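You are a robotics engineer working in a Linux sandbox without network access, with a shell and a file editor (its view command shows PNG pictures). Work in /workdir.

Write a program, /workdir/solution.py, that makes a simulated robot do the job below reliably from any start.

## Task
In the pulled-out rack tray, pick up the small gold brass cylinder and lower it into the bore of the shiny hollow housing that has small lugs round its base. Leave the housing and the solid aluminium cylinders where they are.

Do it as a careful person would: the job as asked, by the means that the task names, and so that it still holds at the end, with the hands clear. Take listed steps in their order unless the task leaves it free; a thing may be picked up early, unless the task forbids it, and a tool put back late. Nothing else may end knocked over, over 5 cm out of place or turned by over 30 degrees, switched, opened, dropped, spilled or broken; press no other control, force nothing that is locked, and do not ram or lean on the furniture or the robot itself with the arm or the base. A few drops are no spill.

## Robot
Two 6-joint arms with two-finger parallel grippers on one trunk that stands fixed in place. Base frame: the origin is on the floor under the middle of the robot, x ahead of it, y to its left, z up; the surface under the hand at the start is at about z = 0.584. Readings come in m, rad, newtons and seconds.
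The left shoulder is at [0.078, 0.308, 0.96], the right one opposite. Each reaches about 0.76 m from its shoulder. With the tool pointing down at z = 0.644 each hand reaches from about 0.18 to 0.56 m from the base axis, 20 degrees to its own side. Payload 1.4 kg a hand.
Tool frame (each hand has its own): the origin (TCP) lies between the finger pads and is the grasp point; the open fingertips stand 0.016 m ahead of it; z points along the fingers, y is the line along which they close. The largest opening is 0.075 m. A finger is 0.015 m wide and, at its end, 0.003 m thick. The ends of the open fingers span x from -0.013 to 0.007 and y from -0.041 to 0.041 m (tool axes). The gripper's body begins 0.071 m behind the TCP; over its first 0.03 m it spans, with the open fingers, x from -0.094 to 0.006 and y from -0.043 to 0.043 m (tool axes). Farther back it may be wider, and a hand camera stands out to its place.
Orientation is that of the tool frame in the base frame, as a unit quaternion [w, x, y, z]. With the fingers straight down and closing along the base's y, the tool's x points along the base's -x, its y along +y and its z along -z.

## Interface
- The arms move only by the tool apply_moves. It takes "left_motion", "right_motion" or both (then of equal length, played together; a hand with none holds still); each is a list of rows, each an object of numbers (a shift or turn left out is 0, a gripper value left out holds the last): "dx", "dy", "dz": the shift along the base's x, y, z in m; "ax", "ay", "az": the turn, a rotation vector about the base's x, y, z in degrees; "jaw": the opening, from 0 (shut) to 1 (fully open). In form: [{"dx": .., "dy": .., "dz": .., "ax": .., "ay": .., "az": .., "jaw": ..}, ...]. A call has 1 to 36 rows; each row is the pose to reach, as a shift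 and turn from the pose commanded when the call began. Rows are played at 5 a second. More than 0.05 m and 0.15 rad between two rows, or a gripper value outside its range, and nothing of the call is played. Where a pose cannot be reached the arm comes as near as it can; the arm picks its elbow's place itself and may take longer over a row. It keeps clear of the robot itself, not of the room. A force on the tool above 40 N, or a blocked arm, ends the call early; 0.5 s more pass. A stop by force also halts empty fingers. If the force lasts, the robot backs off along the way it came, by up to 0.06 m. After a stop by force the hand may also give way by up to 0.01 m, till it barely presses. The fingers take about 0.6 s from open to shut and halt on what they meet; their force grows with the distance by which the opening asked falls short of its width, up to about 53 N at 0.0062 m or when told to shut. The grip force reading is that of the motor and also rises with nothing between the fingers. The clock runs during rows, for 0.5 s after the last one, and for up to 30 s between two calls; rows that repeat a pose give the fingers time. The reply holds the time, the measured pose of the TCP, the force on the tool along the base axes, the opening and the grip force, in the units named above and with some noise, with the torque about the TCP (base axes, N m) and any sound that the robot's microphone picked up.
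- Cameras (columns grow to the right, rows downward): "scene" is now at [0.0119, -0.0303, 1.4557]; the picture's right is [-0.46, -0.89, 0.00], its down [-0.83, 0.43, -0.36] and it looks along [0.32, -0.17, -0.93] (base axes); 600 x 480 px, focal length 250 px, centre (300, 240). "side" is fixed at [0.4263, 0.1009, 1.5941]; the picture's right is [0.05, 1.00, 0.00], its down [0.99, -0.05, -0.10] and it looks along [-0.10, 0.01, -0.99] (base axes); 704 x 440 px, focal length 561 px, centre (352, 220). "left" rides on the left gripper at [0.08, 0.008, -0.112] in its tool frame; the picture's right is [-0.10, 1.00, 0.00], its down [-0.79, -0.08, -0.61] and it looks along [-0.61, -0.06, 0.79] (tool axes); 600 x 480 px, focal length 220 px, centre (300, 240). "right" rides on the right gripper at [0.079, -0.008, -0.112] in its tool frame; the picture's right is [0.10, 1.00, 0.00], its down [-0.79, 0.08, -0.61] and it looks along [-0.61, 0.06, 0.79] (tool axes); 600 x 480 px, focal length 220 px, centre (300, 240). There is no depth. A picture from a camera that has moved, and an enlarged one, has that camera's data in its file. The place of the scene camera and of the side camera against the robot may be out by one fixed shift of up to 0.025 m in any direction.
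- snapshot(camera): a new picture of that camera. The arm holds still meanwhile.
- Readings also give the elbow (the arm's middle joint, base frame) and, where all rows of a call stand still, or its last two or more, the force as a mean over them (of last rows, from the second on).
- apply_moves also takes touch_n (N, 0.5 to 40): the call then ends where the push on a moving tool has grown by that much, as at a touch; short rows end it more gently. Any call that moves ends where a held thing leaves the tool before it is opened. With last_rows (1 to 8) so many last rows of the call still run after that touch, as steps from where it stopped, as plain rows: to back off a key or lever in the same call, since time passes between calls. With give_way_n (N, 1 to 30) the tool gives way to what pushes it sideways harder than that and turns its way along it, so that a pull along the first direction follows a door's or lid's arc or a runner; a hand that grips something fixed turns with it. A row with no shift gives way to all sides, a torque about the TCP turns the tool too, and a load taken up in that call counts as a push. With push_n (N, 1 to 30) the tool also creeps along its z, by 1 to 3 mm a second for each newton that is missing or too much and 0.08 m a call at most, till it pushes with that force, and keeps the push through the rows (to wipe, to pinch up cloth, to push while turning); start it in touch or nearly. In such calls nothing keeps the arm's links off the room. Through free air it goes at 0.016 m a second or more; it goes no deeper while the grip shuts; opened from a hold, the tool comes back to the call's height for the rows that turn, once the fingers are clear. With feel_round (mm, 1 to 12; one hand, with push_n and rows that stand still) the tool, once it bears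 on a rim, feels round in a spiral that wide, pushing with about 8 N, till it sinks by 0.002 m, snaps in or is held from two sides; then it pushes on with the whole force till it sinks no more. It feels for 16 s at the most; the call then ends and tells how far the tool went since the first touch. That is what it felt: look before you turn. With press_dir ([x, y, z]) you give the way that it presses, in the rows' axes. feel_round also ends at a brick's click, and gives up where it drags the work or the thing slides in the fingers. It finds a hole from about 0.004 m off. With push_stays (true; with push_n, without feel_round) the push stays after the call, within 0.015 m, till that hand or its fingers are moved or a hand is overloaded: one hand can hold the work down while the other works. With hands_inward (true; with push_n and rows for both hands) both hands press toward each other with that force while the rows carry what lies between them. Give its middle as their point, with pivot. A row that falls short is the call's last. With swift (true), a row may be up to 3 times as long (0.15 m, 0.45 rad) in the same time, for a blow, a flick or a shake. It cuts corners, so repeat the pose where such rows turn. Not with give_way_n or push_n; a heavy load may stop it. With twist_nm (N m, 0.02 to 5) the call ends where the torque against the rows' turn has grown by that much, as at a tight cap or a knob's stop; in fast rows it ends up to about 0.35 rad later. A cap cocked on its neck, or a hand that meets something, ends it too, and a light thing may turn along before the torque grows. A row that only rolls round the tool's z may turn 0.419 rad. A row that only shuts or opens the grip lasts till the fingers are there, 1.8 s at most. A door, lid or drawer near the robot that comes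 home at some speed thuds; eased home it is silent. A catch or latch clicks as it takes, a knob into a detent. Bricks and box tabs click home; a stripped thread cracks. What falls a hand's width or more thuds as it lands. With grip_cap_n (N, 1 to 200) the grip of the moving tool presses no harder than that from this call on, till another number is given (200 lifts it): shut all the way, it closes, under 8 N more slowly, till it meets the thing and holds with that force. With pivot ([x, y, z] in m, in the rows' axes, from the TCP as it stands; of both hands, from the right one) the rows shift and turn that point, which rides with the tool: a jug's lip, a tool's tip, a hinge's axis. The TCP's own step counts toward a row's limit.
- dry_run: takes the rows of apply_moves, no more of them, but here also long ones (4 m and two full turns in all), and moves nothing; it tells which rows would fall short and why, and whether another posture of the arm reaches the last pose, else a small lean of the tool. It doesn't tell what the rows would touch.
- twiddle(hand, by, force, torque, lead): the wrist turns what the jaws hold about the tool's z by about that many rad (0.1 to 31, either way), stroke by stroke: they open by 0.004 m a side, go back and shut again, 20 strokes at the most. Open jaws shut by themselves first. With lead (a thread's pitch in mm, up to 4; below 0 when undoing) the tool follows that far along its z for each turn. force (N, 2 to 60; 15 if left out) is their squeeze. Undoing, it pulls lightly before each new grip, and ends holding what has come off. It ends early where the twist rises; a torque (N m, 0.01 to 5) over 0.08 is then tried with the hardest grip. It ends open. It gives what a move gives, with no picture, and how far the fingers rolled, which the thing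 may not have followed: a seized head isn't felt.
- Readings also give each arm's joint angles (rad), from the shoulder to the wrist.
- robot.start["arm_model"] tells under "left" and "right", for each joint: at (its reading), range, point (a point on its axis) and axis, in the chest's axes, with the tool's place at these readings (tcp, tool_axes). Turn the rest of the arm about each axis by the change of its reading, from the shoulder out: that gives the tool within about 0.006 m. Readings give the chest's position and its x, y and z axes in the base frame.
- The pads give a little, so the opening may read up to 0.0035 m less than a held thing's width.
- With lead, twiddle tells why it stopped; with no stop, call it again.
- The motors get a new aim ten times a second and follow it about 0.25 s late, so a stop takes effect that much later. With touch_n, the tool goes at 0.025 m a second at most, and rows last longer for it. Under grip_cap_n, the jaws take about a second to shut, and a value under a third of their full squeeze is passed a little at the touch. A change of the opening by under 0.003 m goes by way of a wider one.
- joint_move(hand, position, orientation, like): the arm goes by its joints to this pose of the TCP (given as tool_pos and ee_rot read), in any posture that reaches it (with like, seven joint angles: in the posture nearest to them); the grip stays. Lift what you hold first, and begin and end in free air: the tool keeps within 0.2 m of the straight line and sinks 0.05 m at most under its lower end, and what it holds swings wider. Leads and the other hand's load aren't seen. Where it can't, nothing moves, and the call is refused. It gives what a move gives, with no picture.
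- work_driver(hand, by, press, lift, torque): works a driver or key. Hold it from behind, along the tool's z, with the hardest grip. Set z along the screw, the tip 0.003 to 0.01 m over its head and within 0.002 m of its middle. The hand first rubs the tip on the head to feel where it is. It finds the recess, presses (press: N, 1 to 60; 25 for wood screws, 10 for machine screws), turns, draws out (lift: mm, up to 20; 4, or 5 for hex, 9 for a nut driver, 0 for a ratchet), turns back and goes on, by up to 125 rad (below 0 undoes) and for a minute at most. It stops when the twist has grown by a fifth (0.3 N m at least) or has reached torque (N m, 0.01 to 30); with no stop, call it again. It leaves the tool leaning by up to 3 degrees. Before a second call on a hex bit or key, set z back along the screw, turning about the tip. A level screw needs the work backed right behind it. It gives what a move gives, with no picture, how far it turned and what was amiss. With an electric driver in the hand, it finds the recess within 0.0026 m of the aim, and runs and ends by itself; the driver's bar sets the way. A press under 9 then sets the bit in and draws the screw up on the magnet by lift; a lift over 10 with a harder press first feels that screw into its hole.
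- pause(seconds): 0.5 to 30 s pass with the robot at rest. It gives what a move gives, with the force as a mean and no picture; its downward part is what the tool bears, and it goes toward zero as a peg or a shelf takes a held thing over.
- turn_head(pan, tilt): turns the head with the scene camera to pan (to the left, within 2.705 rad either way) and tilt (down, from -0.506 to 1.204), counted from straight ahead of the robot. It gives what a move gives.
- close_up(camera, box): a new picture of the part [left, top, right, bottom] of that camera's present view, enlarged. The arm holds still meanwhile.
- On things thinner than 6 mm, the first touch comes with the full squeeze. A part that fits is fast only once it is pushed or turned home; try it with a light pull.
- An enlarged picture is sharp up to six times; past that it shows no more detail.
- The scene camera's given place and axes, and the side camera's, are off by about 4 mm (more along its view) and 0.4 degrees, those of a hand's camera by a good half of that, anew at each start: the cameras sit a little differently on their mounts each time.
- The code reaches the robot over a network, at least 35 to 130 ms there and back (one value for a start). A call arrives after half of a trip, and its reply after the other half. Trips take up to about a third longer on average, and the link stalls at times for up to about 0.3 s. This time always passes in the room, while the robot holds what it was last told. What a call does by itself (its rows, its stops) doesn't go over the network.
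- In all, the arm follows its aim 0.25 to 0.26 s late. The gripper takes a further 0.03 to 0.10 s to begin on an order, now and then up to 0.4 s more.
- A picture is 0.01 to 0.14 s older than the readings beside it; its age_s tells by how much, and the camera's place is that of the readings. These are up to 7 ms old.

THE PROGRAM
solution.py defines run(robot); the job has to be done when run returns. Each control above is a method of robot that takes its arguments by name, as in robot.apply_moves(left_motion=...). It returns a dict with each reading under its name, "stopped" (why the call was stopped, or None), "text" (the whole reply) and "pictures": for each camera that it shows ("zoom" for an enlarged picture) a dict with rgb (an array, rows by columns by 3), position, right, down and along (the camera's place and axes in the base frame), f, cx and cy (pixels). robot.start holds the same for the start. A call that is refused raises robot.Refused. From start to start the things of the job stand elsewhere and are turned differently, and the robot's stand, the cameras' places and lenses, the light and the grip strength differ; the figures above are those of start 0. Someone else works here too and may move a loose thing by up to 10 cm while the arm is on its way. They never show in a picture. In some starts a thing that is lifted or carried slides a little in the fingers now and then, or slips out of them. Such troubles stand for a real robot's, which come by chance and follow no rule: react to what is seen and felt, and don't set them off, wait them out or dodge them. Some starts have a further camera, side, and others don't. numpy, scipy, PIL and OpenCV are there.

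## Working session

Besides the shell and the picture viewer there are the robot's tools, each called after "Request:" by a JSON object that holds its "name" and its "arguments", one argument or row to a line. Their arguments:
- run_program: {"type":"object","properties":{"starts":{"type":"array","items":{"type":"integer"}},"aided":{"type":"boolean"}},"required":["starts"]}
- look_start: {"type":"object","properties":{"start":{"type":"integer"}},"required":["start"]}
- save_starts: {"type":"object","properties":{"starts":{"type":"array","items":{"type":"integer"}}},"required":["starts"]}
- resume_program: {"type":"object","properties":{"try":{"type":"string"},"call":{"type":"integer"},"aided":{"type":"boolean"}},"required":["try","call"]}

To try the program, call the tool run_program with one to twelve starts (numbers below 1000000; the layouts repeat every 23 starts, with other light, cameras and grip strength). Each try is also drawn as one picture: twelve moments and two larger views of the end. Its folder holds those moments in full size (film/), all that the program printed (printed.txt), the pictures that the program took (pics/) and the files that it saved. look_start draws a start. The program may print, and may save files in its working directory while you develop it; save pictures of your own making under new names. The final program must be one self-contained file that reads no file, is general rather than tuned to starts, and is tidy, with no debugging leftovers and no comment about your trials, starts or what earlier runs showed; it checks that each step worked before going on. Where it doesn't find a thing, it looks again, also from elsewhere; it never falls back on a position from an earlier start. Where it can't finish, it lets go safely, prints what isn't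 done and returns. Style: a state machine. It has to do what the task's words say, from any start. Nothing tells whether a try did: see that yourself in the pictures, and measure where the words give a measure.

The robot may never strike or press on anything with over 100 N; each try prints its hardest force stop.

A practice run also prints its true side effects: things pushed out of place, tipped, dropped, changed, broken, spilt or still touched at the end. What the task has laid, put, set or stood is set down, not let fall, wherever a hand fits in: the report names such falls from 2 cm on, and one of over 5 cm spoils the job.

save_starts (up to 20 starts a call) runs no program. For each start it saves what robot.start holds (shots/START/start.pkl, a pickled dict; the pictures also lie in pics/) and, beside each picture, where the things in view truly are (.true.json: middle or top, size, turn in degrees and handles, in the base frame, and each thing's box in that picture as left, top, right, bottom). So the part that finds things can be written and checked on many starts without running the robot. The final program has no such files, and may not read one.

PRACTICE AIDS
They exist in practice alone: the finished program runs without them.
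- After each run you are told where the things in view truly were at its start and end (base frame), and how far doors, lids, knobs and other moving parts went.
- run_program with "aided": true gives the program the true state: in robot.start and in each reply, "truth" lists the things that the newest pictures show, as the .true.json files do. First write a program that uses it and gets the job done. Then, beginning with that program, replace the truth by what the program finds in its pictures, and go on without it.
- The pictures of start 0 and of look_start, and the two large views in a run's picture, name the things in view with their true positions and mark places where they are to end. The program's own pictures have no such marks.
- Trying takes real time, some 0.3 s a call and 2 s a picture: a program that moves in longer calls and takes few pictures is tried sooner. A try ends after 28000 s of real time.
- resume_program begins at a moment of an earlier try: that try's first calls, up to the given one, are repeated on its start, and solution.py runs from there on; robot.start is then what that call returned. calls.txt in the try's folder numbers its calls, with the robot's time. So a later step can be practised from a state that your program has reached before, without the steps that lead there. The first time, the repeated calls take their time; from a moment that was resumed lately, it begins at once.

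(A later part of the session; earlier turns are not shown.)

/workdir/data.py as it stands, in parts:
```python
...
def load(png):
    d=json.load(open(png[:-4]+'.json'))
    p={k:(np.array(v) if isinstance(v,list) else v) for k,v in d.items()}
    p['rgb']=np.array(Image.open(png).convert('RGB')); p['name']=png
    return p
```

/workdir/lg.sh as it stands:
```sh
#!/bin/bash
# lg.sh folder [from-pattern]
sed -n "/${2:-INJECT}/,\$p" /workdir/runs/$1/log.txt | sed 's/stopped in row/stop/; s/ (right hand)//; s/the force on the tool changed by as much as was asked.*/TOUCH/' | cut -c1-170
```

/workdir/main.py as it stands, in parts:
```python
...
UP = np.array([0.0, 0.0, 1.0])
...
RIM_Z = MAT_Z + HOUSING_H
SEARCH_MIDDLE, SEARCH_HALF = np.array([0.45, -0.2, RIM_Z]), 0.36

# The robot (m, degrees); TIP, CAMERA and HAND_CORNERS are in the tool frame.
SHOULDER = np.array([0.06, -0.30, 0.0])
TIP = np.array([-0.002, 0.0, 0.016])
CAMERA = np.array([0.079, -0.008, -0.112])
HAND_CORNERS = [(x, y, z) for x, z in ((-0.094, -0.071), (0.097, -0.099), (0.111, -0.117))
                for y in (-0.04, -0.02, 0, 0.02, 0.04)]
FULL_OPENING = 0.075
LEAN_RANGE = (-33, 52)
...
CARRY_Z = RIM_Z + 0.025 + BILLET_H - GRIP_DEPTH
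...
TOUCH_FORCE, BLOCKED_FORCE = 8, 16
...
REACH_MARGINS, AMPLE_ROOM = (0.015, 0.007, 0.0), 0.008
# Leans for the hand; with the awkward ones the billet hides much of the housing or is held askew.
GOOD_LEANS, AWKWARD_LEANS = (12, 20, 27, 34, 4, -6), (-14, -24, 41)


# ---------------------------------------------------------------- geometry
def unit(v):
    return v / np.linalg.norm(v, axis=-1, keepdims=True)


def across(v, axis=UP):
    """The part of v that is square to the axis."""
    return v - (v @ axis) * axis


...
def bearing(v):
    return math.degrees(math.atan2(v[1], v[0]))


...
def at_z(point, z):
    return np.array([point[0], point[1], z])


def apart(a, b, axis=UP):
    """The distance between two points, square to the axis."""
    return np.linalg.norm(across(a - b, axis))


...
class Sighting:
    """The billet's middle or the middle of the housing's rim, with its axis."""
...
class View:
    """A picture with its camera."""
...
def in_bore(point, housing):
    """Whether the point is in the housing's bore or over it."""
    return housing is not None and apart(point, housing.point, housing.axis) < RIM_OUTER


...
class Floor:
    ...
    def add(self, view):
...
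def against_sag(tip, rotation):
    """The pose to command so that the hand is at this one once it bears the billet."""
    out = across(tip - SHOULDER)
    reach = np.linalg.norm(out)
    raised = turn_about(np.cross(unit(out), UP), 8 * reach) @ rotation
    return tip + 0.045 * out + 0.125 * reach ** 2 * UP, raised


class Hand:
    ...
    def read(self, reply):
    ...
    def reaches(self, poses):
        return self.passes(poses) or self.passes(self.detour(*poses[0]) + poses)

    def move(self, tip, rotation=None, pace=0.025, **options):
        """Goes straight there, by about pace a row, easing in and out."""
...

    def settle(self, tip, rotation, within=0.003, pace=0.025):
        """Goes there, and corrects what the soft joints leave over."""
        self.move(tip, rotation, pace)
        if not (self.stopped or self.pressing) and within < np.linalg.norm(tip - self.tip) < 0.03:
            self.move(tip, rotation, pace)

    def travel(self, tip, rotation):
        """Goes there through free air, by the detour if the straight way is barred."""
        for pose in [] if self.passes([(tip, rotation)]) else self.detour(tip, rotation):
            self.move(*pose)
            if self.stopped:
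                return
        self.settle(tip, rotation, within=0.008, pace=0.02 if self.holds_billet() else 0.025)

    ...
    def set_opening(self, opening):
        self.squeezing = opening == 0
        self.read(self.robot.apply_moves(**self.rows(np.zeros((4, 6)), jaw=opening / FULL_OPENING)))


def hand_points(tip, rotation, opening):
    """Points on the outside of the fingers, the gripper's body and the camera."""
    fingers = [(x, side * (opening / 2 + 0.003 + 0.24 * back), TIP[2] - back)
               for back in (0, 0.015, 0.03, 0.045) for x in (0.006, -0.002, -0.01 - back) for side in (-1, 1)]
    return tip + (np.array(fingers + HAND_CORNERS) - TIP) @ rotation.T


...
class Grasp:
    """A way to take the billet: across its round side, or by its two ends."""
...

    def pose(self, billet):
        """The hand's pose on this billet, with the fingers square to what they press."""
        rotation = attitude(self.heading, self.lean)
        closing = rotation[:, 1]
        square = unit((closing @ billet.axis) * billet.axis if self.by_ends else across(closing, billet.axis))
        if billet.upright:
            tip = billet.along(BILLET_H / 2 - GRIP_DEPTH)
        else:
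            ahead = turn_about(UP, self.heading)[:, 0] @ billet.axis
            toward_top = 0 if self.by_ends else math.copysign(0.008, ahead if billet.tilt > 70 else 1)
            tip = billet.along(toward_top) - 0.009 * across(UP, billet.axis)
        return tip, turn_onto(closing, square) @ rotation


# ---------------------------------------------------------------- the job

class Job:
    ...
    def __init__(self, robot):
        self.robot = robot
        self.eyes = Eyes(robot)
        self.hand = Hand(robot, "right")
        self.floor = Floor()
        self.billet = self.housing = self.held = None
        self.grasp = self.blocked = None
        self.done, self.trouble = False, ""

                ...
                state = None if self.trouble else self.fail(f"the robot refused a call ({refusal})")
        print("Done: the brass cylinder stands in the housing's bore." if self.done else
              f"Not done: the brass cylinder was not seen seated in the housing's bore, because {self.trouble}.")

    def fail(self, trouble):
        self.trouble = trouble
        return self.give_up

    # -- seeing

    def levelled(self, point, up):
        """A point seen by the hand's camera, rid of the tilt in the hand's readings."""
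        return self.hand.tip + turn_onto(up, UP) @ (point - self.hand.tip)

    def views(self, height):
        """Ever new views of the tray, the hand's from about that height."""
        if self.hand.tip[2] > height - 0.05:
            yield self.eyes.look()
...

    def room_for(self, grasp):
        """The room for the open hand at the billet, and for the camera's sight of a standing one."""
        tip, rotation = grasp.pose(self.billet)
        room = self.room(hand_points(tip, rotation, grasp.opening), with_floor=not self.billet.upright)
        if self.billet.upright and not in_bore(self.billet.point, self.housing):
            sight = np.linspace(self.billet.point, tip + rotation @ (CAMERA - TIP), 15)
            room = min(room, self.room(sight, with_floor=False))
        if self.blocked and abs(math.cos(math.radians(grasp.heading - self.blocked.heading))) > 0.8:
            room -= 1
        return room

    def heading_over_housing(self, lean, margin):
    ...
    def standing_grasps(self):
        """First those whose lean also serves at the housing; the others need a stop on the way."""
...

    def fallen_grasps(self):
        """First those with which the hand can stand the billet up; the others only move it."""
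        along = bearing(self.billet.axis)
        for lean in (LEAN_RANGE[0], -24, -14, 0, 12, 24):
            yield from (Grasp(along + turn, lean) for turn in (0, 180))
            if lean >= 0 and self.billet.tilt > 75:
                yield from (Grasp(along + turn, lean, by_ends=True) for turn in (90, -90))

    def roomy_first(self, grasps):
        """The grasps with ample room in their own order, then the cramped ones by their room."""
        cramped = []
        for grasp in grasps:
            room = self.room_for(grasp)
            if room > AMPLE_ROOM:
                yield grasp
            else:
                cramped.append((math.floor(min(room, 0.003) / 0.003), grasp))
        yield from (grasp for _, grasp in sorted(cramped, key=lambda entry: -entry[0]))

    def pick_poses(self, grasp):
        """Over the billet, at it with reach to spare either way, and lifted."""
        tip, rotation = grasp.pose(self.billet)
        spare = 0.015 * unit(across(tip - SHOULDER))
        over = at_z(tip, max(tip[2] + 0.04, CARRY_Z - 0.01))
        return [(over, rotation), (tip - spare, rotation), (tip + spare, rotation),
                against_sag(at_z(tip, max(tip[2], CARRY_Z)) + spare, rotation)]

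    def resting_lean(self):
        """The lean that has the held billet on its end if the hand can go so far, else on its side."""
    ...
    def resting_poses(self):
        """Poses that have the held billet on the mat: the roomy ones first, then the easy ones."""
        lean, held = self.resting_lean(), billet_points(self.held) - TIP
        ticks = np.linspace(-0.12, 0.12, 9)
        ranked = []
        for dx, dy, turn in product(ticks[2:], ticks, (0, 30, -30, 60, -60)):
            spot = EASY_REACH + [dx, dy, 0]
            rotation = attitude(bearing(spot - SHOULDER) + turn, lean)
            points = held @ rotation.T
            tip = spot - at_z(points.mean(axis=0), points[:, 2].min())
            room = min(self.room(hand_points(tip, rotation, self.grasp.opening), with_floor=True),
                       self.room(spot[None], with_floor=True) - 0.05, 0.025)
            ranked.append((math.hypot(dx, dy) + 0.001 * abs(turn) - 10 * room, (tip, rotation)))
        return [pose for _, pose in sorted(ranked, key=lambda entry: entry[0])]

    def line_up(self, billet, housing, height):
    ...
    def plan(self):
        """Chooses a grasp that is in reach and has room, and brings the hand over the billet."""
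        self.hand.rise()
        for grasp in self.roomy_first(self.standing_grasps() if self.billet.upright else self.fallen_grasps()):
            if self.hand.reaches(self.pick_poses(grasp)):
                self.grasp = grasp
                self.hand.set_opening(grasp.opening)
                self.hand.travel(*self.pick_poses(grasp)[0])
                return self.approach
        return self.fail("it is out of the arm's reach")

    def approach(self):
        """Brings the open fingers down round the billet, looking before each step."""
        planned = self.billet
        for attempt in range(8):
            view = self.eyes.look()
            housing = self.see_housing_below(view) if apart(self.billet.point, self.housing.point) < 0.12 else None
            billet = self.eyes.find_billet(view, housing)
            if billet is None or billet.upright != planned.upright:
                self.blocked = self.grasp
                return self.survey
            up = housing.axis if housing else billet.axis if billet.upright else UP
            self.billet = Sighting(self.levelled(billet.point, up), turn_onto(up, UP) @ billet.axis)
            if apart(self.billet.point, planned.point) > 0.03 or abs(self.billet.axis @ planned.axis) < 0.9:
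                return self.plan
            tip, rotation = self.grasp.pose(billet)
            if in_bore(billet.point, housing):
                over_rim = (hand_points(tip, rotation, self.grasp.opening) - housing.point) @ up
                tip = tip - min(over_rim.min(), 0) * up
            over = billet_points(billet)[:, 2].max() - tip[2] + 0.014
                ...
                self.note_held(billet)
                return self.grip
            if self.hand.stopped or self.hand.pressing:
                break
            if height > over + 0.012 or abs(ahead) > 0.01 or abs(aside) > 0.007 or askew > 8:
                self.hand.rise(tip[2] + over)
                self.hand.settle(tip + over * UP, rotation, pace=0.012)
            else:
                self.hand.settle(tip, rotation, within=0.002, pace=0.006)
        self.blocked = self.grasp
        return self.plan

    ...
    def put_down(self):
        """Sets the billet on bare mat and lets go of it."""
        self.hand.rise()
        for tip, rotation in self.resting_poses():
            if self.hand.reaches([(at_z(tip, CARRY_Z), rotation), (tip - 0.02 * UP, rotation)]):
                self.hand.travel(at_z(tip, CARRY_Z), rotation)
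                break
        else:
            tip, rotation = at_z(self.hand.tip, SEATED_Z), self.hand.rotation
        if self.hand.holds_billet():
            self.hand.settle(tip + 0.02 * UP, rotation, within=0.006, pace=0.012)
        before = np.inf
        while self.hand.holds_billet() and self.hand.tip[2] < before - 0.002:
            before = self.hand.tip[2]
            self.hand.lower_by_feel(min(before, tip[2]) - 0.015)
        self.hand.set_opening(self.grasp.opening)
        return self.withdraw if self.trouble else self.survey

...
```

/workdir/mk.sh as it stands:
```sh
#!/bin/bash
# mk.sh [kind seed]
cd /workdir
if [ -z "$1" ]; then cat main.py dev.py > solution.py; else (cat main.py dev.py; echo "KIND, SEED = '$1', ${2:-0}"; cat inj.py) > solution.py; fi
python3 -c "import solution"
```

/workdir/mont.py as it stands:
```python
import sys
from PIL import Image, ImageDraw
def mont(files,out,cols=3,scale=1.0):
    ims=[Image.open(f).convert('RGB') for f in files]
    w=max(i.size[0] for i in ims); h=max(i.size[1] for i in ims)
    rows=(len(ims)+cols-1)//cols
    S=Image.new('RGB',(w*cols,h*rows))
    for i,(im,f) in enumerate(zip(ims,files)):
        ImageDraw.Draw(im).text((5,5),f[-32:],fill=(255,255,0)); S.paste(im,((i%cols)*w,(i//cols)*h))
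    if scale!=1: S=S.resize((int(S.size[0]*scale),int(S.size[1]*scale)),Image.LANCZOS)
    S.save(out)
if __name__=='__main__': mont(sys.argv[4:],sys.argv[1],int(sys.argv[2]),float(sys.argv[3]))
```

Request:
{"name": "run_program", "arguments": {
  "starts": [1,9,11,2,4],
  "aided": true
}}

```text
start 1: the program ran to its end; ended at 277 s after 554 calls; force stops 8, the hardest at 45 N; side effects: brass was dropped, not set down; picture: runs/020_start1/film.png
truly, at the start (base frame, m): 40 x 55 mm brass billet middle [0.427, -0.151, 0.611], turned -98.0 degrees; machined housing middle [0.232, -0.109, 0.612], turned 75.0 degrees; plywood offcut middle [0.409, -0.618, 0.977], turned -180.0 degrees; 89 x 160 mm aluminium billet middle [0.504, -0.59, 0.841], turned -160.0 degrees
truly, at the end (base frame, m): 40 x 55 mm brass billet middle [0.214, -0.027, 0.604], turned -165.0 degrees; machined housing middle [0.232, -0.109, 0.612], turned 75.0 degrees; 120 x 57 mm aluminium disc middle [0.643, -0.054, 0.612], turned -175.0 degrees; plywood offcut middle [0.409, -0.618, 0.977], turned -180.0 degrees; 89 x 160 mm aluminium billet middle [0.504, -0.59, 0.841], turned -160.0 degrees
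truly, parts that move: upper middle rack drawer slides from 0 (shut) to 527 (open) mm: 527 at the start, 527 to 527 on the way, 527 at the end
make_room survey inspect plan approach grip lift DROP survey inspect plan approach plan approach plan approach plan approach plan approach plan approach plan approach plan approach plan approach plan approach plan approach plan approach plan approach give_up withdraw
#160 stopped in row 7 (right hand): the force on the tool passed its limit at 45 N (the readings are from after the
#225 stopped in row 7 (right hand): the force on the tool passed its limit at 45 N (the readings are from after the
#323 stopped in row 8 (right hand): the force on the tool passed its limit at 42 N (the readings are from after the
#354 stopped in row 8 (right hand): the force on the tool passed its limit at 45 N (the readings are from after the
#418 stopped in row 8 (right hand): the force on the tool passed its limit at 45 N (the readings are from after the
#451 stopped in row 8 (right hand): the force on the tool passed its limit at 43 N (the readings are from after the
#515
Not done: the brass cylinder was not seen seated in the housing's bore, because the step 'plan' failed again and again.

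start 9: the program ran to its end; ended at 118 s after 120 calls; force stops 0; side effects: none; picture: runs/020_start9/film.png
truly, at the start (base frame, m): 40 x 55 mm brass billet middle [0.537, -0.092, 0.611], turned -63.0 degrees; machined housing middle [0.417, -0.107, 0.612], turned 9.0 degrees; plywood offcut middle [0.409, -0.618, 0.977], turned 180.0 degrees; 89 x 160 mm aluminium billet middle [0.504, -0.59, 0.841], turned -160.0 degrees
truly, at the end (base frame, m): 40 x 55 mm brass billet middle [0.417, -0.107, 0.624], turned -135.0 degrees; machined housing middle [0.417, -0.107, 0.612], turned 9.0 degrees; plywood offcut middle [0.409, -0.618, 0.977], turned 180.0 degrees; 89 x 160 mm aluminium billet middle [0.504, -0.59, 0.841], turned -160.0 degrees
truly, parts that move: upper middle rack drawer slides from 0 (shut) to 527 (open) mm: 527 at the start, 526.9 to 527 on the way, 526.9 at the end; upper middle drawer runner slides from 0 (shut) to 266 (open) mm: 263.5 at the start, 263.5 to 263.5 on the way, 263.5 at the end
make_room survey plan approach grip lift DROP survey plan approach grip lift put_down survey plan approach grip lift carry align insert release verify withdraw

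Done: the brass cylinder stands in the housing's bore.

start 11: the program ran to its end; ended at 114 s after 124 calls; force stops 0; side effects: none; picture: runs/020_start11/film.png
truly, at the start (base frame, m): 40 x 55 mm brass billet middle [0.52, -0.184, 0.611], turned 153.0 degrees; machined housing middle [0.411, -0.256, 0.612], turned 75.0 degrees; plywood offcut middle [0.409, -0.668, 0.977], turned -180.0 degrees; 89 x 160 mm aluminium billet middle [0.504, -0.64, 0.841], turned -160.0 degrees
truly, at the end (base frame, m): 40 x 55 mm brass billet middle [0.411, -0.256, 0.624], turned 34.0 degrees; machined housing middle [0.411, -0.255, 0.612], turned 74.0 degrees; 120 x 57 mm aluminium disc middle [0.7, -0.194, 0.612], turned -175.0 degrees
truly, parts that move: upper middle rack drawer slides from 0 (shut) to 527 (open) mm: 527 at the start, 527 to 527 on the way, 527 at the end; upper middle drawer runner slides from 0 (shut) to 266 (open) mm: 263.5 at the start, 263.5 to 263.5 on the way, 263.5 at the end
make_room survey plan approach grip lift DROP survey plan approach grip lift put_down survey plan approach grip lift carry align insert release verify withdraw

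Done: the brass cylinder stands in the housing's bore.

start 2: the program ran to its end; ended at 124 s after 371 calls; force stops 0; side effects: none; picture: runs/020_start2/film.png
truly, at the start (base frame, m): 40 x 55 mm brass billet middle [0.435, -0.014, 0.611], turned 61.0 degrees; machined housing middle [0.311, -0.079, 0.612], turned -40.0 degrees; 89 x 160 mm aluminium billet middle [0.504, -0.59, 0.841], turned -160.0 degrees; plywood offcut middle [0.409, -0.618, 0.977], turned 180.0 degrees; 120 x 57 mm aluminium disc middle [0.585, -0.054, 0.612], turned -175.0 degrees
truly, at the end (base frame, m): 40 x 55 mm brass billet middle [0.324, -0.076, 0.624], turned 72.0 degrees; machined housing middle [0.318, -0.08, 0.612], turned -40.0 degrees; 120 x 57 mm aluminium disc middle [0.585, -0.054, 0.612], turned -175.0 degrees; plywood offcut middle [0.409, -0.618, 0.977], turned 180.0 degrees; 114 x 57 mm aluminium disc middle [0.685, -0.323, 0.612], turned -23.0 degrees
truly, parts that move: upper middle rack drawer slides from 0 (shut) to 527 (open) mm: 527 at the start, 526.9 to 527 on the way, 526.9 at the end
make_room survey plan approach plan approach grip lift DROP survey plan approach plan approach grip lift carry align insert release verify withdraw

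Done: the brass cylinder stands in the housing's bore.

start 4: the program ran to its end; ended at 374 s after 349 calls; force stops 0; side effects: none; picture: runs/020_start4/film.png
truly, at the start (base frame, m): 40 x 55 mm brass billet middle [0.586, -0.281, 0.611], turned 78.0 degrees; machined housing middle [0.339, -0.178, 0.612], turned 150.0 degrees; plywood offcut middle [0.409, -0.618, 0.977], turned -180.0 degrees; 89 x 160 mm aluminium billet middle [0.504, -0.59, 0.841], turned -160.0 degrees
truly, at the end (base frame, m): 40 x 55 mm brass billet middle [0.436, -0.278, 0.604], turned 179.0 degrees; machined housing middle [0.341, -0.177, 0.612], turned 150.0 degrees; 120 x 57 mm aluminium disc middle [0.7, -0.128, 0.612], turned -175.0 degrees; plywood offcut middle [0.409, -0.618, 0.977], turned -180.0 degrees; 89 x 160 mm aluminium billet middle [0.504, -0.59, 0.841], turned -160.0 degrees
truly, parts that move: upper middle rack drawer slides from 0 (shut) to 527 (open) mm: 527 at the start, 527 to 527 on the way, 527 at the end; upper middle drawer runner slides from 0 (shut) to 266 (open) mm: 263.5 at the start, 263.5 to 263.5 on the way, 263.5 at the end
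make_room survey plan approach grip lift DROP survey plan approach plan approach grip lift put_down survey plan approach plan approach grip lift put_down survey plan approach plan approach plan approach grip lift put_down survey plan approach plan approach plan approach grip lift put_down survey plan approach plan approach plan approach grip lift put_down survey give_up withdraw
#173 stopped in row 5 (right hand): the arm was blocked; the commanded pose is now the measured one
#181 stopped in row 4 (right hand): the arm was blocked (forearm on something outside); the commanded pose is now t
#235 stopped in row 4 (right hand): the arm was blocked; the commanded pose is now the measured one
#245 stopped in row 5 (right hand): the arm was blocked; the commanded pose is now the measured one
#299 stopped in row 4 (right hand): the arm was blocked (forearm on something outside); the commanded pose is now t
#309 stopped in row 4 (right hand): the arm was blocked; the commanded pose is now the measured one
Not done: the brass cylinder was not seen seated in the housing's bore, because the step 'plan' failed again and again.
```

```bash
cd /workdir && ./lg.sh 020_start4 | grep -v "find_housing" | sed -n 6,70p | cut -c1-150;  grep -h "^approach" runs/020_start4/log.txt runs/020_start1/log.txt | cut -c1-100
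```

```text
  #36 t38.2 d[-4.9, -5.1, -6.5] a[-0.2, 1.9, -0.7]  -> [402.6, -169.9, 919.0] w0.0746 F[-2.2, 0.3, -0.1] 
    truth [([0.236, -0.228, 0.604], 90, 107.0), ([0.341, -0.177, 0.612], 0, 150.0)]
    find_billet right None
  #41 t42.4 d[-39.3, -28.6, -3.3] a[-6.2, 20.2, 15.1]  -> [361.6, -199.2, 912.4] w0.0746 F[-1.9, -0.2, 0.9] 
    truth [([0.236, -0.228, 0.604], 90, 107.0), ([0.341, -0.177, 0.612], 0, 150.0)]
    find_billet right p[236.8, -229.8, 598.4] ax[53.9, 19.5, 0.6] sup 1.00
plan (call 45) 
  #47 t46.1 d[0.0, 0.0, 0.0] a[0.0, 0.0, 0.0]  -> [361.1, -199.3, 912.4] w0.0634 F[-1.9, -1.4, -0.2] 
  #49 t49.0 d[-114.9, -27.1, -200.4] a[2.2, -5.7, -4.6]  -> [250.5, -226.6, 712.6] w0.0634 F[1.3, -1.2, 1.6] 
approach (call 49) Grasp(heading=19.941572433226778, lean=-14, by_ends=False)
    truth [([0.236, -0.228, 0.604], 90, 107.0), ([0.341, -0.177, 0.612], 0, 150.0)]
    find_billet right p[236.2, -225.4, 599.5] ax[53.8, 19.6, 1.6] sup 1.00
  #52 t51.4 d[-4.7, 4.7, -62.3] a[0.7, -0.5, -0.5]  -> [240.9, -225.1, 649.3] w0.0634 F[-1.7, -1.0, 3.8] 
  #53 t52.4 d[4.9, 3.2, 1.0] a[0.6, -0.2, 0.2]  -> [246.8, -221.0, 649.6] w0.0634 F[0.4, -0.3, 0.4] 
    truth [([0.236, -0.228, 0.604], 90, 107.0), ([0.341, -0.177, 0.612], 0, 150.0)]
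    find_billet right p[236.6, -226.4, 599.8] ax[-53.8, -19.7, 0.6] sup 0.81
  #56 t55.9 d[-0.9, -2.0, -42.9] a[-0.4, 0.1, 0.2]  -> [246.0, -221.4, 616.0] w0.0637 F[-2.8, -1.7, 11.9] 
  #57 t57.1 d[-0.1, -1.6, -9.3] a[-0.1, -0.8, 0.1]  -> [246.3, -220.9, 614.9] w0.0635 F[-1.9, -2.6, 18.5] 
    truth [([0.236, -0.228, 0.604], 90, 107.0), ([0.341, -0.177, 0.612], 0, 150.0)]
    find_billet right p[237.4, -226.7, 598.8] ax[53.8, 19.7, 1.3] sup 0.99
plan (call 59) 
  #60 t60.0 d[0.0, 0.0, 107.1] a[0.0, 0.0, 0.0]  -> [244.4, -221.7, 701.1] w0.0634 F[2.1, 0.3, -2.3] 
  #63 t61.8 d[0.0, 0.0, 0.0] a[0.0, 0.0, 0.0]  -> [242.8, -222.5, 701.4] w0.0746 F[1.0, -0.1, -1.3] 
  #65 t63.5 d[89.0, 0.0, 0.0] a[0.0, 0.0, 0.0]  -> [334.8, -220.1, 704.9] w0.0746 F[-3.3, 0.5, 1.8] 
  #66 t64.7 d[-4.9, -4.8, 1.9] a[1.8, -5.8, -4.4]  -> [327.9, -227.0, 703.5] w0.0746 F[4.8, 1.2, -3.3] 
  #67 t69.1 d[1.1, 2.1, 8.5] a[-2.4, -8.5, -86.0]  -> [328.9, -224.1, 712.3] w0.0746 F[2.2, -0.5, -2.3] 
  #68 t70.7 d[-92.3, -0.8, -0.3] a[0.2, -0.3, -0.3]  -> [237.4, -226.0, 713.4] w0.0746 F[2.9, -1.7, -1.7] 
approach (call 68) Grasp(heading=-69.92717534282224, lean=0, by_ends=True)
    truth [([0.236, -0.228, 0.604], 90, 107.0), ([0.341, -0.177, 0.612], 0, 150.0)]
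    find_billet right p[232.1, -228.0, 601.6] ax[53.7, 19.9, 0.2] sup 0.93
  #72 t74.0 d[-6.7, -0.1, -61.7] a[-0.3, 1.3, 0.9]  -> [231.8, -226.2, 653.5] w0.0746 F[1.0, 1.2, 1.9] 
    truth [([0.236, -0.228, 0.604], 90, 107.0), ([0.341, -0.177, 0.612], 0, 150.0)]
    find_billet right p[229.4, -228.7, 601.5] ax[53.8, 19.7, 0.0] sup 0.93
  #76 t77.9 d[-3.1, -0.7, -45.0] a[-0.1, 0.6, 0.2]  -> [228.9, -227.2, 608.3] w0.0746 F[-0.1, 1.0, 2.2] 
    truth [([0.236, -0.228, 0.604], 90, 107.0), ([0.341, -0.177, 0.612], 0, 150.0)]
    find_billet right p[228.3, -229.1, 602.4] ax[-53.8, -19.7, 0.1] sup 0.93
grip (call 79) 
  #80 t80.8 d[0.0, 0.0, 0.0] a[0.0, 0.0, 0.0]  -> [229.0, -227.4, 608.3] w0.0547 F[0.8, 1.0, 3.5] 
lift (call 80) 
  #81 t82.2 d[7.6, 3.2, 14.6] a[0.6, -1.4, -0.0]  -> [234.8, -226.9, 616.3] w0.0547 F[0.1, -0.9, -8.7] 
  #82 t84.6 d[-6.1, -0.5, 105.4] a[0.5, 1.1, -0.1]  -> [226.9, -228.9, 722.7] w0.0547 F[0.8, 1.0, -8.3] 
    truth [([0.231, -0.231, 0.719], 89, 107.0), ([0.341, -0.177, 0.612], 0, 150.0)]
    follow_billet right p[226.1, -231.0, 716.9] ax[-53.7, -20.0, 0.2] sup 0.93
    foot-rim [-78.0, -49.6, 78.6] angle 89.9 held [-1.7, -1.4, 5.9] [0.1, -100.0, 0.3]
put_down (call 84) 
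  #87 t89.0 d[189.2, -51.8, 10.5] a[-2.4, -1.5, 72.7]  -> [416.5, -277.4, 731.1] w0.0547 F[-3.7, 0.2, -4.4] 
  #88 t90.0 d[-8.6, -1.3, -9.9] a[0.7, 1.7, 0.7]  -> [410.6, -278.1, 721.2] w0.0547 F[-1.7, 0.4, -4.3] 
  #89 t92.4 d[-2.4, -0.6, -91.5] a[0.2, 0.3, -0.4]  -> [404.7, -278.2, 630.5] w0.0547 F[-4.3, -0.4, -2.5] 
  #90 t94.8 d[0.0, 0.0, -35.6] a[0.0, 0.0, 0.0] T -> [405.5, -278.5, 606.6] w0.0547 F[2.3, 0.6, -0.3] stop 9: TOUCH
  #91 t96.0 d[0.0, 0.0, -15.0] a[0.0, 0.0, 0.0] T -> [405.5, -277.7, 606.7] w0.0547 F[-0.3, -1.1, -0.6] stop 3: TOUCH
  #92 t97.6 d[0.0, 0.0, 0.0] a[0.0, 0.0, 0.0]  -> [405.4, -277.8, 606.7] w0.0749 F[0.2, 0.2, 0.0] 
survey (call 92) 
  #93 t100.0 d[0.0, 0.0, 115.3] a[0.0, 0.0, 0.0]  -> [404.1, -278.1, 716.6] w0.0749 F[4.0, -0.3, -2.6] 
  #94 t101.3 d[0.0, 0.0, 0.0] a[0.0, 0.0, 0.0]  -> [404.1, -278.1, 716.6] w0.0749 F[3.3, 0.8, -2.7] 
  #95 t102.3 d[0.0, 0.0, 5.4] a[0.0, 0.0, 0.0]  -> [404.9, -278.2, 722.2] w0.0749 F[3.0, -0.1, -2.5] 
  #97 t105.0 d[-6.9, 107.9, 193.8] a[-0.0, -0.8, 6.4]  -> [394.8, -170.4, 913.9] w0.0749 F[-0.9, -1.1, -2.1] 
    truth [([0.408, -0.278, 0.604], 90, 180.0), ([0.341, -0.177, 0.612], 0, 150.0)]
    find_billet right p[420.5, -275.9, 597.4] ax[-3.8, 57.1, 1.8] sup 0.93
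plan (call 101) 
  #103 t109.5 d[0.0, 0.0, 0.0] a[0.0, 0.0, 0.0]  -> [395.6, -170.3, 914.9] w0.0637 F[-0.3, 0.1, -1.7] 
  #105 t114.3 d[25.9, -120.4, -204.4] a[22.5, 28.7, -93.0]  -> [426.1, -291.7, 719.6] w0.0637 F[-1.4, 0.6, 3.0] 
  #106 t115.3 d[-4.6, 1.0, -9.1] a[1.6, 0.6, -0.8]  -> [420.6, -289.7, 709.8] w0.0637 F[-1.1, 1.1, 1.4] 
approach (call 106) Grasp(heading=273.7591598150929, lean=-33, by_ends=False)
    truth [([0.408, -0.278, 0.604], 90, 180.0), ([0.341, -0.177, 0.612], 0, 150.0)]
    find_billet right p[404.0, -278.4, 599.0] ax[-2.5, 57.2, 0.4] sup 1.00
approach (call 12) Grasp(heading=3.705813702504586, lean=12, by_ends=False)
approach (call 49) Grasp(heading=19.941572433226778, lean=-14, by_ends=False)
approach (call 68) Grasp(heading=-69.92717534282224, lean=0, by_ends=True)
approach (call 106) Grasp(heading=273.7591598150929, lean=-33, by_ends=False)
approach (call 120) Grasp(heading=2.3606681257429187, lean=0, by_ends=True)
approach (call 157) Grasp(heading=272.8033191449489, lean=-33, by_ends=False)
approach (call 178) Grasp(heading=273.44997622370425, lean=-33, by_ends=False)
approach (call 188) Grasp(heading=3.6476855897473826, lean=0, by_ends=True)
approach (call 224) Grasp(heading=273.0479411680274, lean=-33, by_ends=False)
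approach (call 242) Grasp(heading=272.35335899874235, lean=-33, by_ends=False)
approach (call 252) Grasp(heading=2.533339898376255, lean=0, by_ends=True)
approach (call 288) Grasp(heading=273.03292038706013, lean=-33, by_ends=False)
approach (call 306) Grasp(heading=273.3207132455325, lean=-33, by_ends=False)
approach (call 316) Grasp(heading=3.4599934353764183, lean=0, by_ends=True)
approach (call 105) Grasp(heading=24.719929933600692, lean=-6, by_ends=False)
approach (call 152) Grasp(heading=-69.07404712570748, lean=-33, by_ends=False)
approach (call 185) Grasp(heading=290.07920636063545, lean=-24, by_ends=False)
approach (call 217) Grasp(heading=-69.54186784331284, lean=-33, by_ends=False)
approach (call 250) Grasp(heading=290.02154477766453, lean=-24, by_ends=False)
approach (call 283) Grasp(heading=-69.5595781848877, lean=-24, by_ends=False)
approach (call 313) Grasp(heading=-69.53285580949182, lean=-33, by_ends=False)
approach (call 345) Grasp(heading=290.07395534967213, lean=-33, by_ends=False)
approach (call 379) Grasp(heading=290.0542544870262, lean=-24, by_ends=False)
approach (call 408) Grasp(heading=-69.51760796828653, lean=-33, by_ends=False)
approach (call 441) Grasp(heading=290.0619595566915, lean=-33, by_ends=False)
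approach (call 476) Grasp(heading=290.0727821169411, lean=-24, by_ends=False)
approach (call 505) Grasp(heading=-69.654208445876, lean=-33, by_ends=False)
approach (call 538) Grasp(heading=290.0877376250797, lean=-33, by_ends=False)
```

View /workdir/runs/020_start4/film.png

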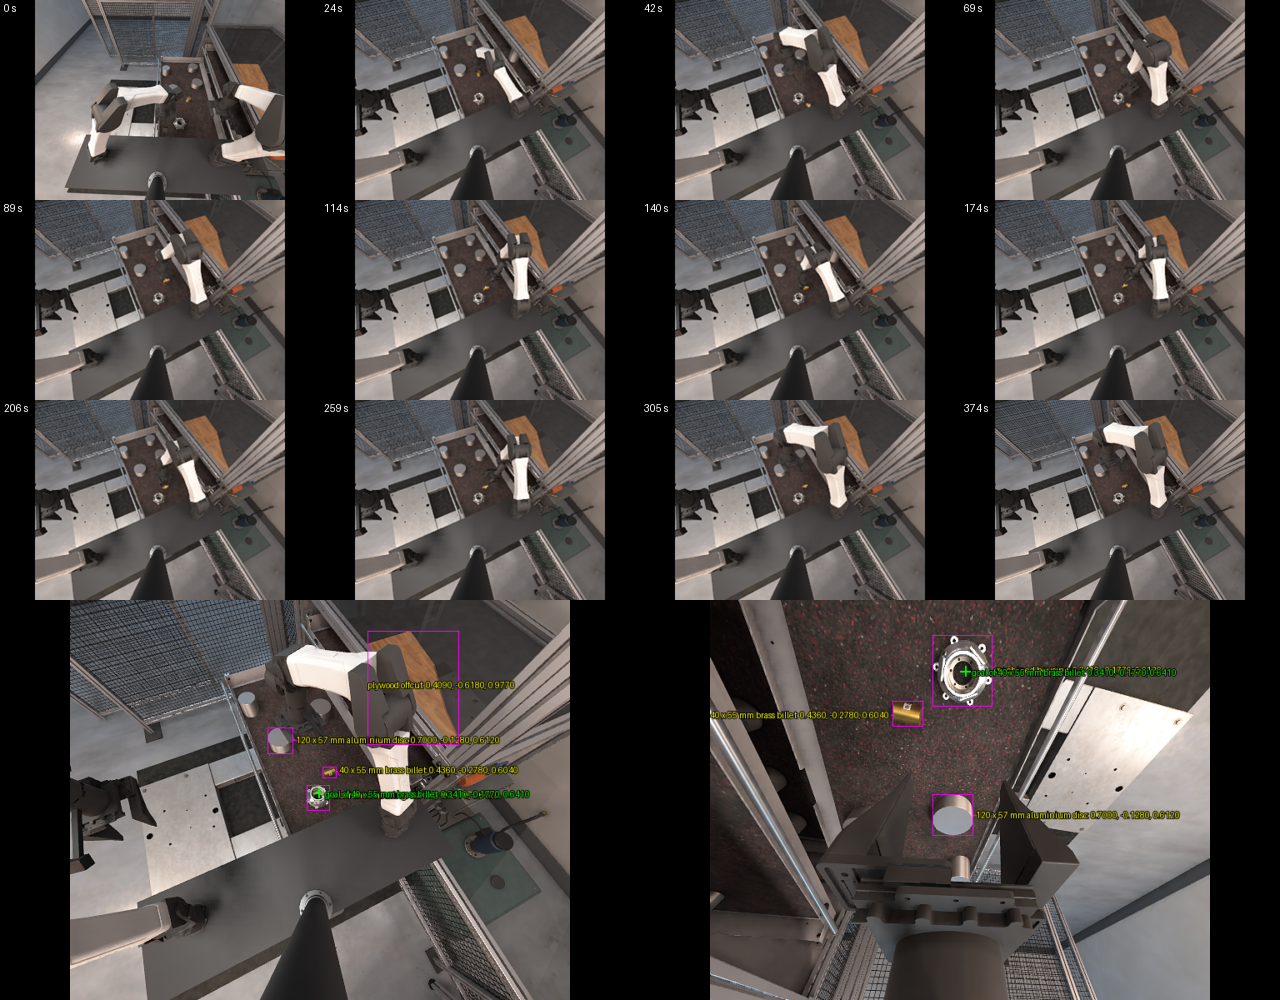

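```bash
cd /workdir && ./lg.sh 020_start1 | grep -v "find_housing" | sed -n 6,32p | cut -c1-150; P=runs/020_start1/pics; ls $P | grep "right.png" | tr '\n' ' ' | cut -c1-400
```

```text
  #127 t44.6 d[3.1, -2.3, -7.8] a[-0.5, 0.9, -0.4]  -> [395.8, -169.9, 914.5] w0.0751 F[-4.9, -1.1, -1.3] 
    truth [([0.214, -0.027, 0.604], 90, -169.0), ([0.232, -0.109, 0.612], 0, 75.0)]
    find_billet right p[218.3, -45.7, 592.0] ax[20.4, -53.5, 2.8] sup 0.74
inspect (call 144) 
  #146 t50.5 d[-97.7, 4.2, -172.5] a[0.0, -0.5, 19.7]  -> [304.2, -165.9, 744.0] w0.0751 F[0.2, -0.3, 2.2] 
    truth [([0.214, -0.027, 0.604], 90, -169.0), ([0.232, -0.109, 0.612], 0, 75.0)]
plan (call 148) 
  #150 t53.1 d[0.0, 0.0, 0.0] a[0.0, 0.0, 0.0]  -> [302.6, -165.9, 743.4] w0.0639 F[-1.3, -0.7, 1.3] 
  #152 t58.1 d[-90.4, 123.0, -32.9] a[13.2, 34.9, -94.9]  -> [214.1, -43.4, 709.0] w0.0639 F[1.1, -1.0, 1.6] 
approach (call 152) Grasp(heading=-69.07404712570748, lean=-33, by_ends=False)
    truth [([0.214, -0.027, 0.604], 90, -169.0), ([0.232, -0.109, 0.612], 0, 75.0)]
    find_billet right p[217.3, -14.3, 600.2] ax[-19.8, 53.8, 0.3] sup 0.93
  #156 t61.5 d[8.4, 15.0, -60.1] a[-0.4, 1.0, -0.9]  -> [221.2, -28.2, 650.4] w0.0639 F[0.1, -0.8, 2.4] 
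    truth [([0.214, -0.027, 0.604], 90, -169.0), ([0.232, -0.109, 0.612], 0, 75.0)]
    find_billet right p[213.2, -14.8, 599.6] ax[-19.7, 53.8, 0.2] sup 0.91
  #160 t65.2 d[-2.8, -0.7, -45.3] a[0.2, -0.6, -0.2]  -> [218.5, -29.2, 641.5] w0.0639 F[0.7, -1.7, 0.7] stop 7: the force on the tool passed its limi
    truth [([0.214, -0.027, 0.604], 90, -165.0), ([0.232, -0.109, 0.612], 0, 75.0)]
    find_billet right p[211.9, -15.1, 599.2] ax[-19.7, 53.8, 0.3] sup 0.93
plan (call 164) 
  #165 t69.2 d[0.0, 0.0, 78.7] a[0.0, 0.0, 0.0]  -> [222.2, -27.0, 716.2] w0.0639 F[0.9, 0.7, -4.3] 
  #183 t72.0 d[0.0, 0.0, 0.0] a[0.0, 0.0, 0.0]  -> [222.1, -27.1, 716.2] w0.0639 F[0.1, 0.4, -2.2] 
  #185 t73.4 d[-5.8, 0.2, -4.8] a[-9.2, -7.4, 2.4]  -> [214.5, -29.1, 710.8] w0.0639 F[1.0, -0.4, -2.6] 
approach (call 185) Grasp(heading=290.07920636063545, lean=-24, by_ends=False)
    truth [([0.214, -0.027, 0.604], 90, -165.0), ([0.232, -0.109, 0.612], 0, 75.0)]
    find_billet right p[218.5, -14.3, 601.2] ax[19.8, -53.8, 1.0] sup 0.93
  #189 t77.0 d[8.5, 2.8, -59.7] a[0.4, 0.2, -0.1]  -> [224.0, -23.8, 655.1] w0.0639 F[-2.0, 0.1, 3.8] 
  #190 t78.0 d[-1.0, -2.5, -4.0] a[0.1, 0.3, 0.1]  -> [223.6, -26.3, 651.0] w0.0639 F[0.3, -0.3, 2.7] 
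000_right.png 005_right.png 025_right.png 110_right.png 113_right.png 116_right.png 123_right.png 136_right.png 156_right.png 163_right.png 167_right.png 172_right.png 198_right.png 204_right.png 208_right.png 213_right.png 233_right.png 237_right.png 242_right.png 269_right.png 276_right.png 281_right.png 305_right.png 310_right.png 315_right.png 337_right.png 342_right.png 348_right.png 371_righ
```

```bash
cd /workdir && P=runs/020_start1/pics; python3 mont.py v/m.png 3 0.85 $P/156_right.png $P/172_right.png $P/213_right.png
```

```text
(no output)
```

View /workdir/v/m.png

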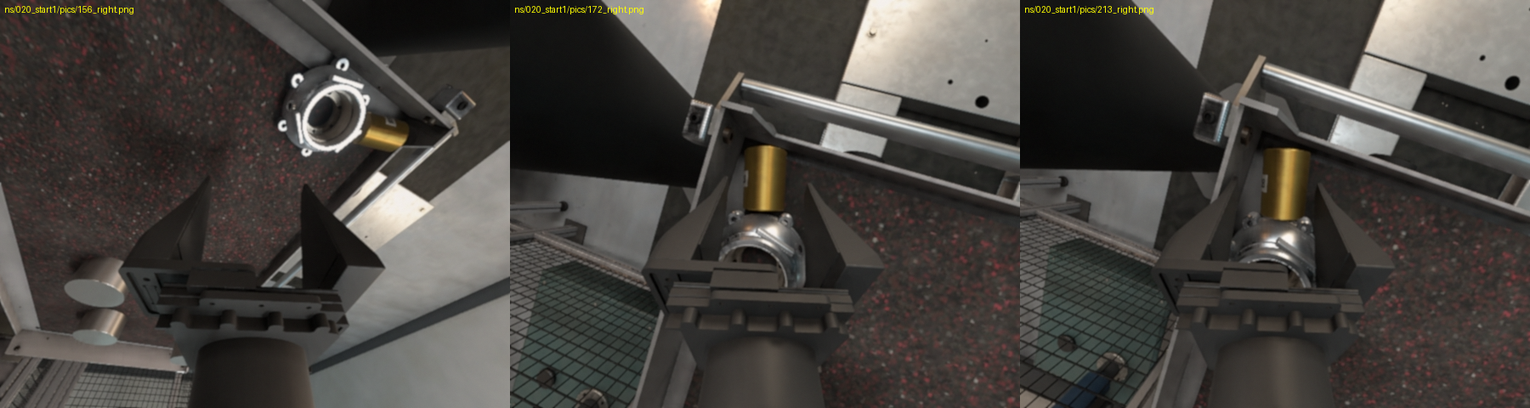

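```bash
cd /workdir && grep -l "drawer" shots/*/pics/*.true.json shots/*/*.true.json 2>/dev/null | head -3; python3 - <<'EOF'
import json,glob
seen=set()
for f in sorted(glob.glob('/workdir/shots/**/*.true.json',recursive=True)):
    d=json.load(open(f)); d=d if isinstance(d,list) else d.get('things',d)
    for t in d:
        k=(t['name'],str(t.get('centre')))
        if ('drawer' in t['name'] or 'rack' in t['name']) and k not in seen:
            seen.add(k); print(f.split('/')[3],{a:b for a,b in t.items() if a!='box'})
EOF
cat > t10.py <<'EOF'
from main import *; from data import *
# triangulate the top corner of the tray wall from two hand pictures
def tri(obs):
    A=np.zeros((3,3)); b=np.zeros(3)
    for f,px in obs:
        v=View('right',load(f)); d=unit(np.append((np.array(px)-v.centre)/v.f,1)@v.axes); M=np.eye(3)-np.outer(d,d); A+=M; b+=M@v.eye
    return np.linalg.solve(A,b)
P='runs/020_start1/pics/'
print(tri([(P+'156_right.png',(455/.85,130/.85)),(P+'172_right.png',((738-510)/.85,75/.85))]))
print(tri([(P+'156_right.png',(443/.85,127/.85)),(P+'172_right.png',((722-510)/.85,102/.85))]))
EOF
python3 t10.py
```

```text
[0.14030146 0.08279408 0.56833274]
[0.15318048 0.03622412 0.59996285]
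```

```bash
cd /workdir && python3 - <<'EOF'
s=open('main.py').read()
def rep(a,b,n=1):
    global s
    assert s.count(a)==n,(s.count(a),a)
    s=s.replace(a,b)
rep('''SEARCH_MIDDLE, SEARCH_HALF = np.array([0.45, -0.2, RIM_Z]), 0.36
''','''SEARCH_MIDDLE, SEARCH_HALF = np.array([0.45, -0.2, RIM_Z]), 0.36
CLEAR_OF_RACK_Y = -0.38
''')
rep('''TIP, CAMERA and HAND_CORNERS''','''TIP, CAMERA, WRIST and HAND_CORNERS''')
rep('''CAMERA = np.array([0.079, -0.008, -0.112])
''','''CAMERA = np.array([0.079, -0.008, -0.112])
WRIST = np.array([0.0, 0.0, -0.24])
''')
rep('''    def settle(self, tip, rotation, within=0.003, pace=0.025):
        """Goes there, and corrects what the soft joints leave over."""
        self.move(tip, rotation, pace)
        if not (self.stopped or self.pressing) and within < np.linalg.norm(tip - self.tip) < 0.03:
            self.move(tip, rotation, pace)
''','''    def settle(self, tip, rotation, within=0.003, **options):
        """Goes there, and corrects what the soft joints leave over."""
        self.move(tip, rotation, **options)
        if not (self.stopped or self.pressing) and within < np.linalg.norm(tip - self.tip) < 0.03:
            self.move(tip, rotation, **options)
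''')
rep('''for back in (0, 0.015, 0.03, 0.045) for x in (0.006, -0.002, -0.01 - back)''','''for back in (0, 0.015, 0.03, 0.045, 0.06) for x in (0.006, -0.002, -0.01 - back)''')
rep('''    def pose(self, billet):
        """The hand's pose on this billet''','''    def resembles(self, other):
        return math.cos(math.radians(self.heading - other.heading)) > 0.8 and abs(self.lean - other.lean) < 13

    def pose(self, billet):
        """The hand's pose on this billet''')
rep('''        self.grasp = self.blocked = None
''','''        self.grasp = None
        self.failed_grasps = []
''')
rep('''    def room_for(self, grasp):
        """The room for the open hand at the billet, and for the camera's sight of a standing one."""
        tip, rotation = grasp.pose(self.billet)
        room = self.room(hand_points(tip, rotation, grasp.opening), with_floor=not self.billet.upright)
        if self.billet.upright and not in_bore(self.billet.point, self.housing):
            sight = np.linspace(self.billet.point, tip + rotation @ (CAMERA - TIP), 15)
            room = min(room, self.room(sight, with_floor=False))
        if self.blocked and abs(math.cos(math.radians(grasp.heading - self.blocked.heading))) > 0.8:
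            room -= 1
        return room
''','''    def room_at(self, tip, rotation, opening, with_floor):
        """The room for the open hand in this pose, and for the wrist in front of the rack."""
        wrist = tip + rotation @ (WRIST - TIP)
        return min(self.room(hand_points(tip, rotation, opening), with_floor), wrist[1] - CLEAR_OF_RACK_Y)

    def room_for(self, grasp, billet):
        """The room for the hand at the billet, and for the camera's sight of a standing one."""
        tip, rotation = grasp.pose(billet)
        room = self.room_at(tip, rotation, grasp.opening, with_floor=not billet.upright)
        if billet.upright and not in_bore(billet.point, self.housing):
            sight = np.linspace(billet.point, tip + rotation @ (CAMERA - TIP), 15)
            room = min(room, self.room(sight, with_floor=False))
        return room
''')
rep('''    def fallen_grasps(self):
        """First those with which the hand can stand the billet up; the others only move it."""
        along = bearing(self.billet.axis)
        for lean in (LEAN_RANGE[0], -24, -14, 0, 12, 24):
            yield from (Grasp(along + turn, lean) for turn in (0, 180))
            if lean >= 0 and self.billet.tilt > 75:
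                yield from (Grasp(along + turn, lean, by_ends=True) for turn in (90, -90))
''','')
rep('''# ---------------------------------------------------------------- the job
''','''def fallen_grasps(billet, leans=RIGHTING_LEANS + (-14, 0, 12, 24)):
    """First those with which the hand can stand the billet up; the others only move it."""
    along = bearing(billet.axis)
    for lean in leans:
        yield from (Grasp(along + turn, lean) for turn in (0, 180))
        if lean >= 0 and billet.tilt > 75:
            yield from (Grasp(along + turn, lean, by_ends=True) for turn in (90, -90))


def pick_poses(grasp, billet):
    """Over the billet, at it with reach to spare either way, and lifted."""
    tip, rotation = grasp.pose(billet)
    spare = 0.015 * unit(across(tip - SHOULDER))
    over = at_z(tip, max(tip[2] + 0.04, CARRY_Z - 0.01))
    return [(over, rotation), (tip - spare, rotation), (tip + spare, rotation),
            against_sag(at_z(tip, max(tip[2], CARRY_Z)) + spare, rotation)]


# ---------------------------------------------------------------- the job
''')
rep('''    def pick_poses(self, grasp):
        """Over the billet, at it with reach to spare either way, and lifted."""
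        tip, rotation = grasp.pose(self.billet)
        spare = 0.015 * unit(across(tip - SHOULDER))
        over = at_z(tip, max(tip[2] + 0.04, CARRY_Z - 0.01))
        return [(over, rotation), (tip - spare, rotation), (tip + spare, rotation),
                against_sag(at_z(tip, max(tip[2], CARRY_Z)) + spare, rotation)]

''','''    def is_handy(self, billet):
        """Whether a billet put down like this stands, or could be stood up from there."""
        return billet.upright or any(
            self.room_for(grasp, billet) > 2 * AMPLE_ROOM and self.hand.reaches(pick_poses(grasp, billet)[:3])
            for grasp in fallen_grasps(billet, RIGHTING_LEANS))

''')
rep('''GOOD_LEANS, AWKWARD_LEANS = (12, 20, 27, 34, 4, -6), (-14, -24, 41)
''','''GOOD_LEANS, AWKWARD_LEANS = (12, 20, 27, 34, 4, -6), (-14, -24, 41)
RIGHTING_LEANS = (-33, -24)
''')
rep('''        """The grasps with ample room in their own order, then the cramped ones by their room."""
        cramped = []
        for grasp in grasps:
            room = self.room_for(grasp)
            if room > AMPLE_ROOM:
                yield grasp
            else:
''','''        """The untried grasps with ample room in their own order, then the cramped ones by their room."""
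        tried = [grasp for grasp, place in self.failed_grasps if apart(place, self.billet.point) < 0.04]
        cramped = []
        for grasp in (grasp for grasp in grasps if not any(map(grasp.resembles, tried))):
            room = self.room_for(grasp, self.billet)
            if room > AMPLE_ROOM:
                yield grasp
            elif room > -0.025:
''')
rep('''        for grasp in self.roomy_first(self.standing_grasps() if self.billet.upright else self.fallen_grasps()):
            if self.hand.reaches(self.pick_poses(grasp)):
                self.grasp = grasp
                self.hand.set_opening(grasp.opening)
                self.hand.travel(*self.pick_poses(grasp)[0])
                return self.approach
        return self.fail("it is out of the arm's reach")
''','''        for grasp in self.roomy_first(self.standing_grasps() if self.billet.upright else fallen_grasps(self.billet)):
            poses = pick_poses(grasp, self.billet)
            if self.hand.reaches(poses):
                self.grasp = grasp
                self.hand.set_opening(grasp.opening)
                self.hand.travel(*poses[0])
                return self.approach
        return self.fail("the hand cannot get at it where it is")
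''')
rep('''                self.blocked = self.grasp
                return self.survey
''','''                return self.try_other_grasp(self.survey)
''')
rep('''        self.blocked = self.grasp
        return self.plan
''','''        return self.try_other_grasp(self.plan)
''')
rep('''            self.blocked = None
''','''            self.failed_grasps.clear()
''')
rep('''        self.blocked = self.grasp
        return self.survey
''','''        return self.try_other_grasp(self.survey)
''')
rep('''    # -- seeing
''','''    def try_other_grasp(self, state):
        self.failed_grasps.append((self.grasp, self.billet.point))
        return state

    # -- seeing
''')
rep('''self.hand.settle(tip, rotation, within=0.002, pace=0.006)''','''self.hand.settle(tip, rotation, within=0.002, pace=0.005, touch_n=BLOCKED_FORCE + 4)''')
rep('''            room = min(self.room(hand_points(tip, rotation, self.grasp.opening), with_floor=True),
                       self.room(spot[None], with_floor=True) - 0.05, 0.025)
            ranked.append((math.hypot(dx, dy) + 0.001 * abs(turn) - 10 * room, (tip, rotation)))
        return [pose for _, pose in sorted(ranked, key=lambda entry: entry[0])]
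''','''            room = min(self.room_at(tip, rotation, self.grasp.opening, with_floor=True),
                       self.room(spot[None], with_floor=True) - 0.05, 0.025)
            axis = rotation @ self.held.axis
            billet = Sighting(tip + points.mean(axis=0), axis * math.copysign(1, axis[2]))
            ranked.append((math.hypot(dx, dy) + 0.001 * abs(turn) - 10 * room, (tip, rotation, billet)))
        return [entry for _, entry in sorted(ranked, key=lambda entry: entry[0])]
''')
rep('''        """Poses that have the held billet on the mat: the roomy ones first, then the easy ones."""''',
    '''        """Poses of the hand and of the billet put down: the roomy ones first, then the easy ones."""''')
rep('''        for tip, rotation in self.resting_poses():
            if self.hand.reaches([(at_z(tip, CARRY_Z), rotation), (tip - 0.02 * UP, rotation)]):
''','''        for tip, rotation, billet in self.resting_poses():
            if self.is_handy(billet) and self.hand.reaches([(at_z(tip, CARRY_Z), rotation), (tip - 0.02 * UP, rotation)]):
''')
open('main.py','w').write(s)
EOF
grep -n "blocked" main.py; ./mk.sh rim 10
```

```text
(no output)
```

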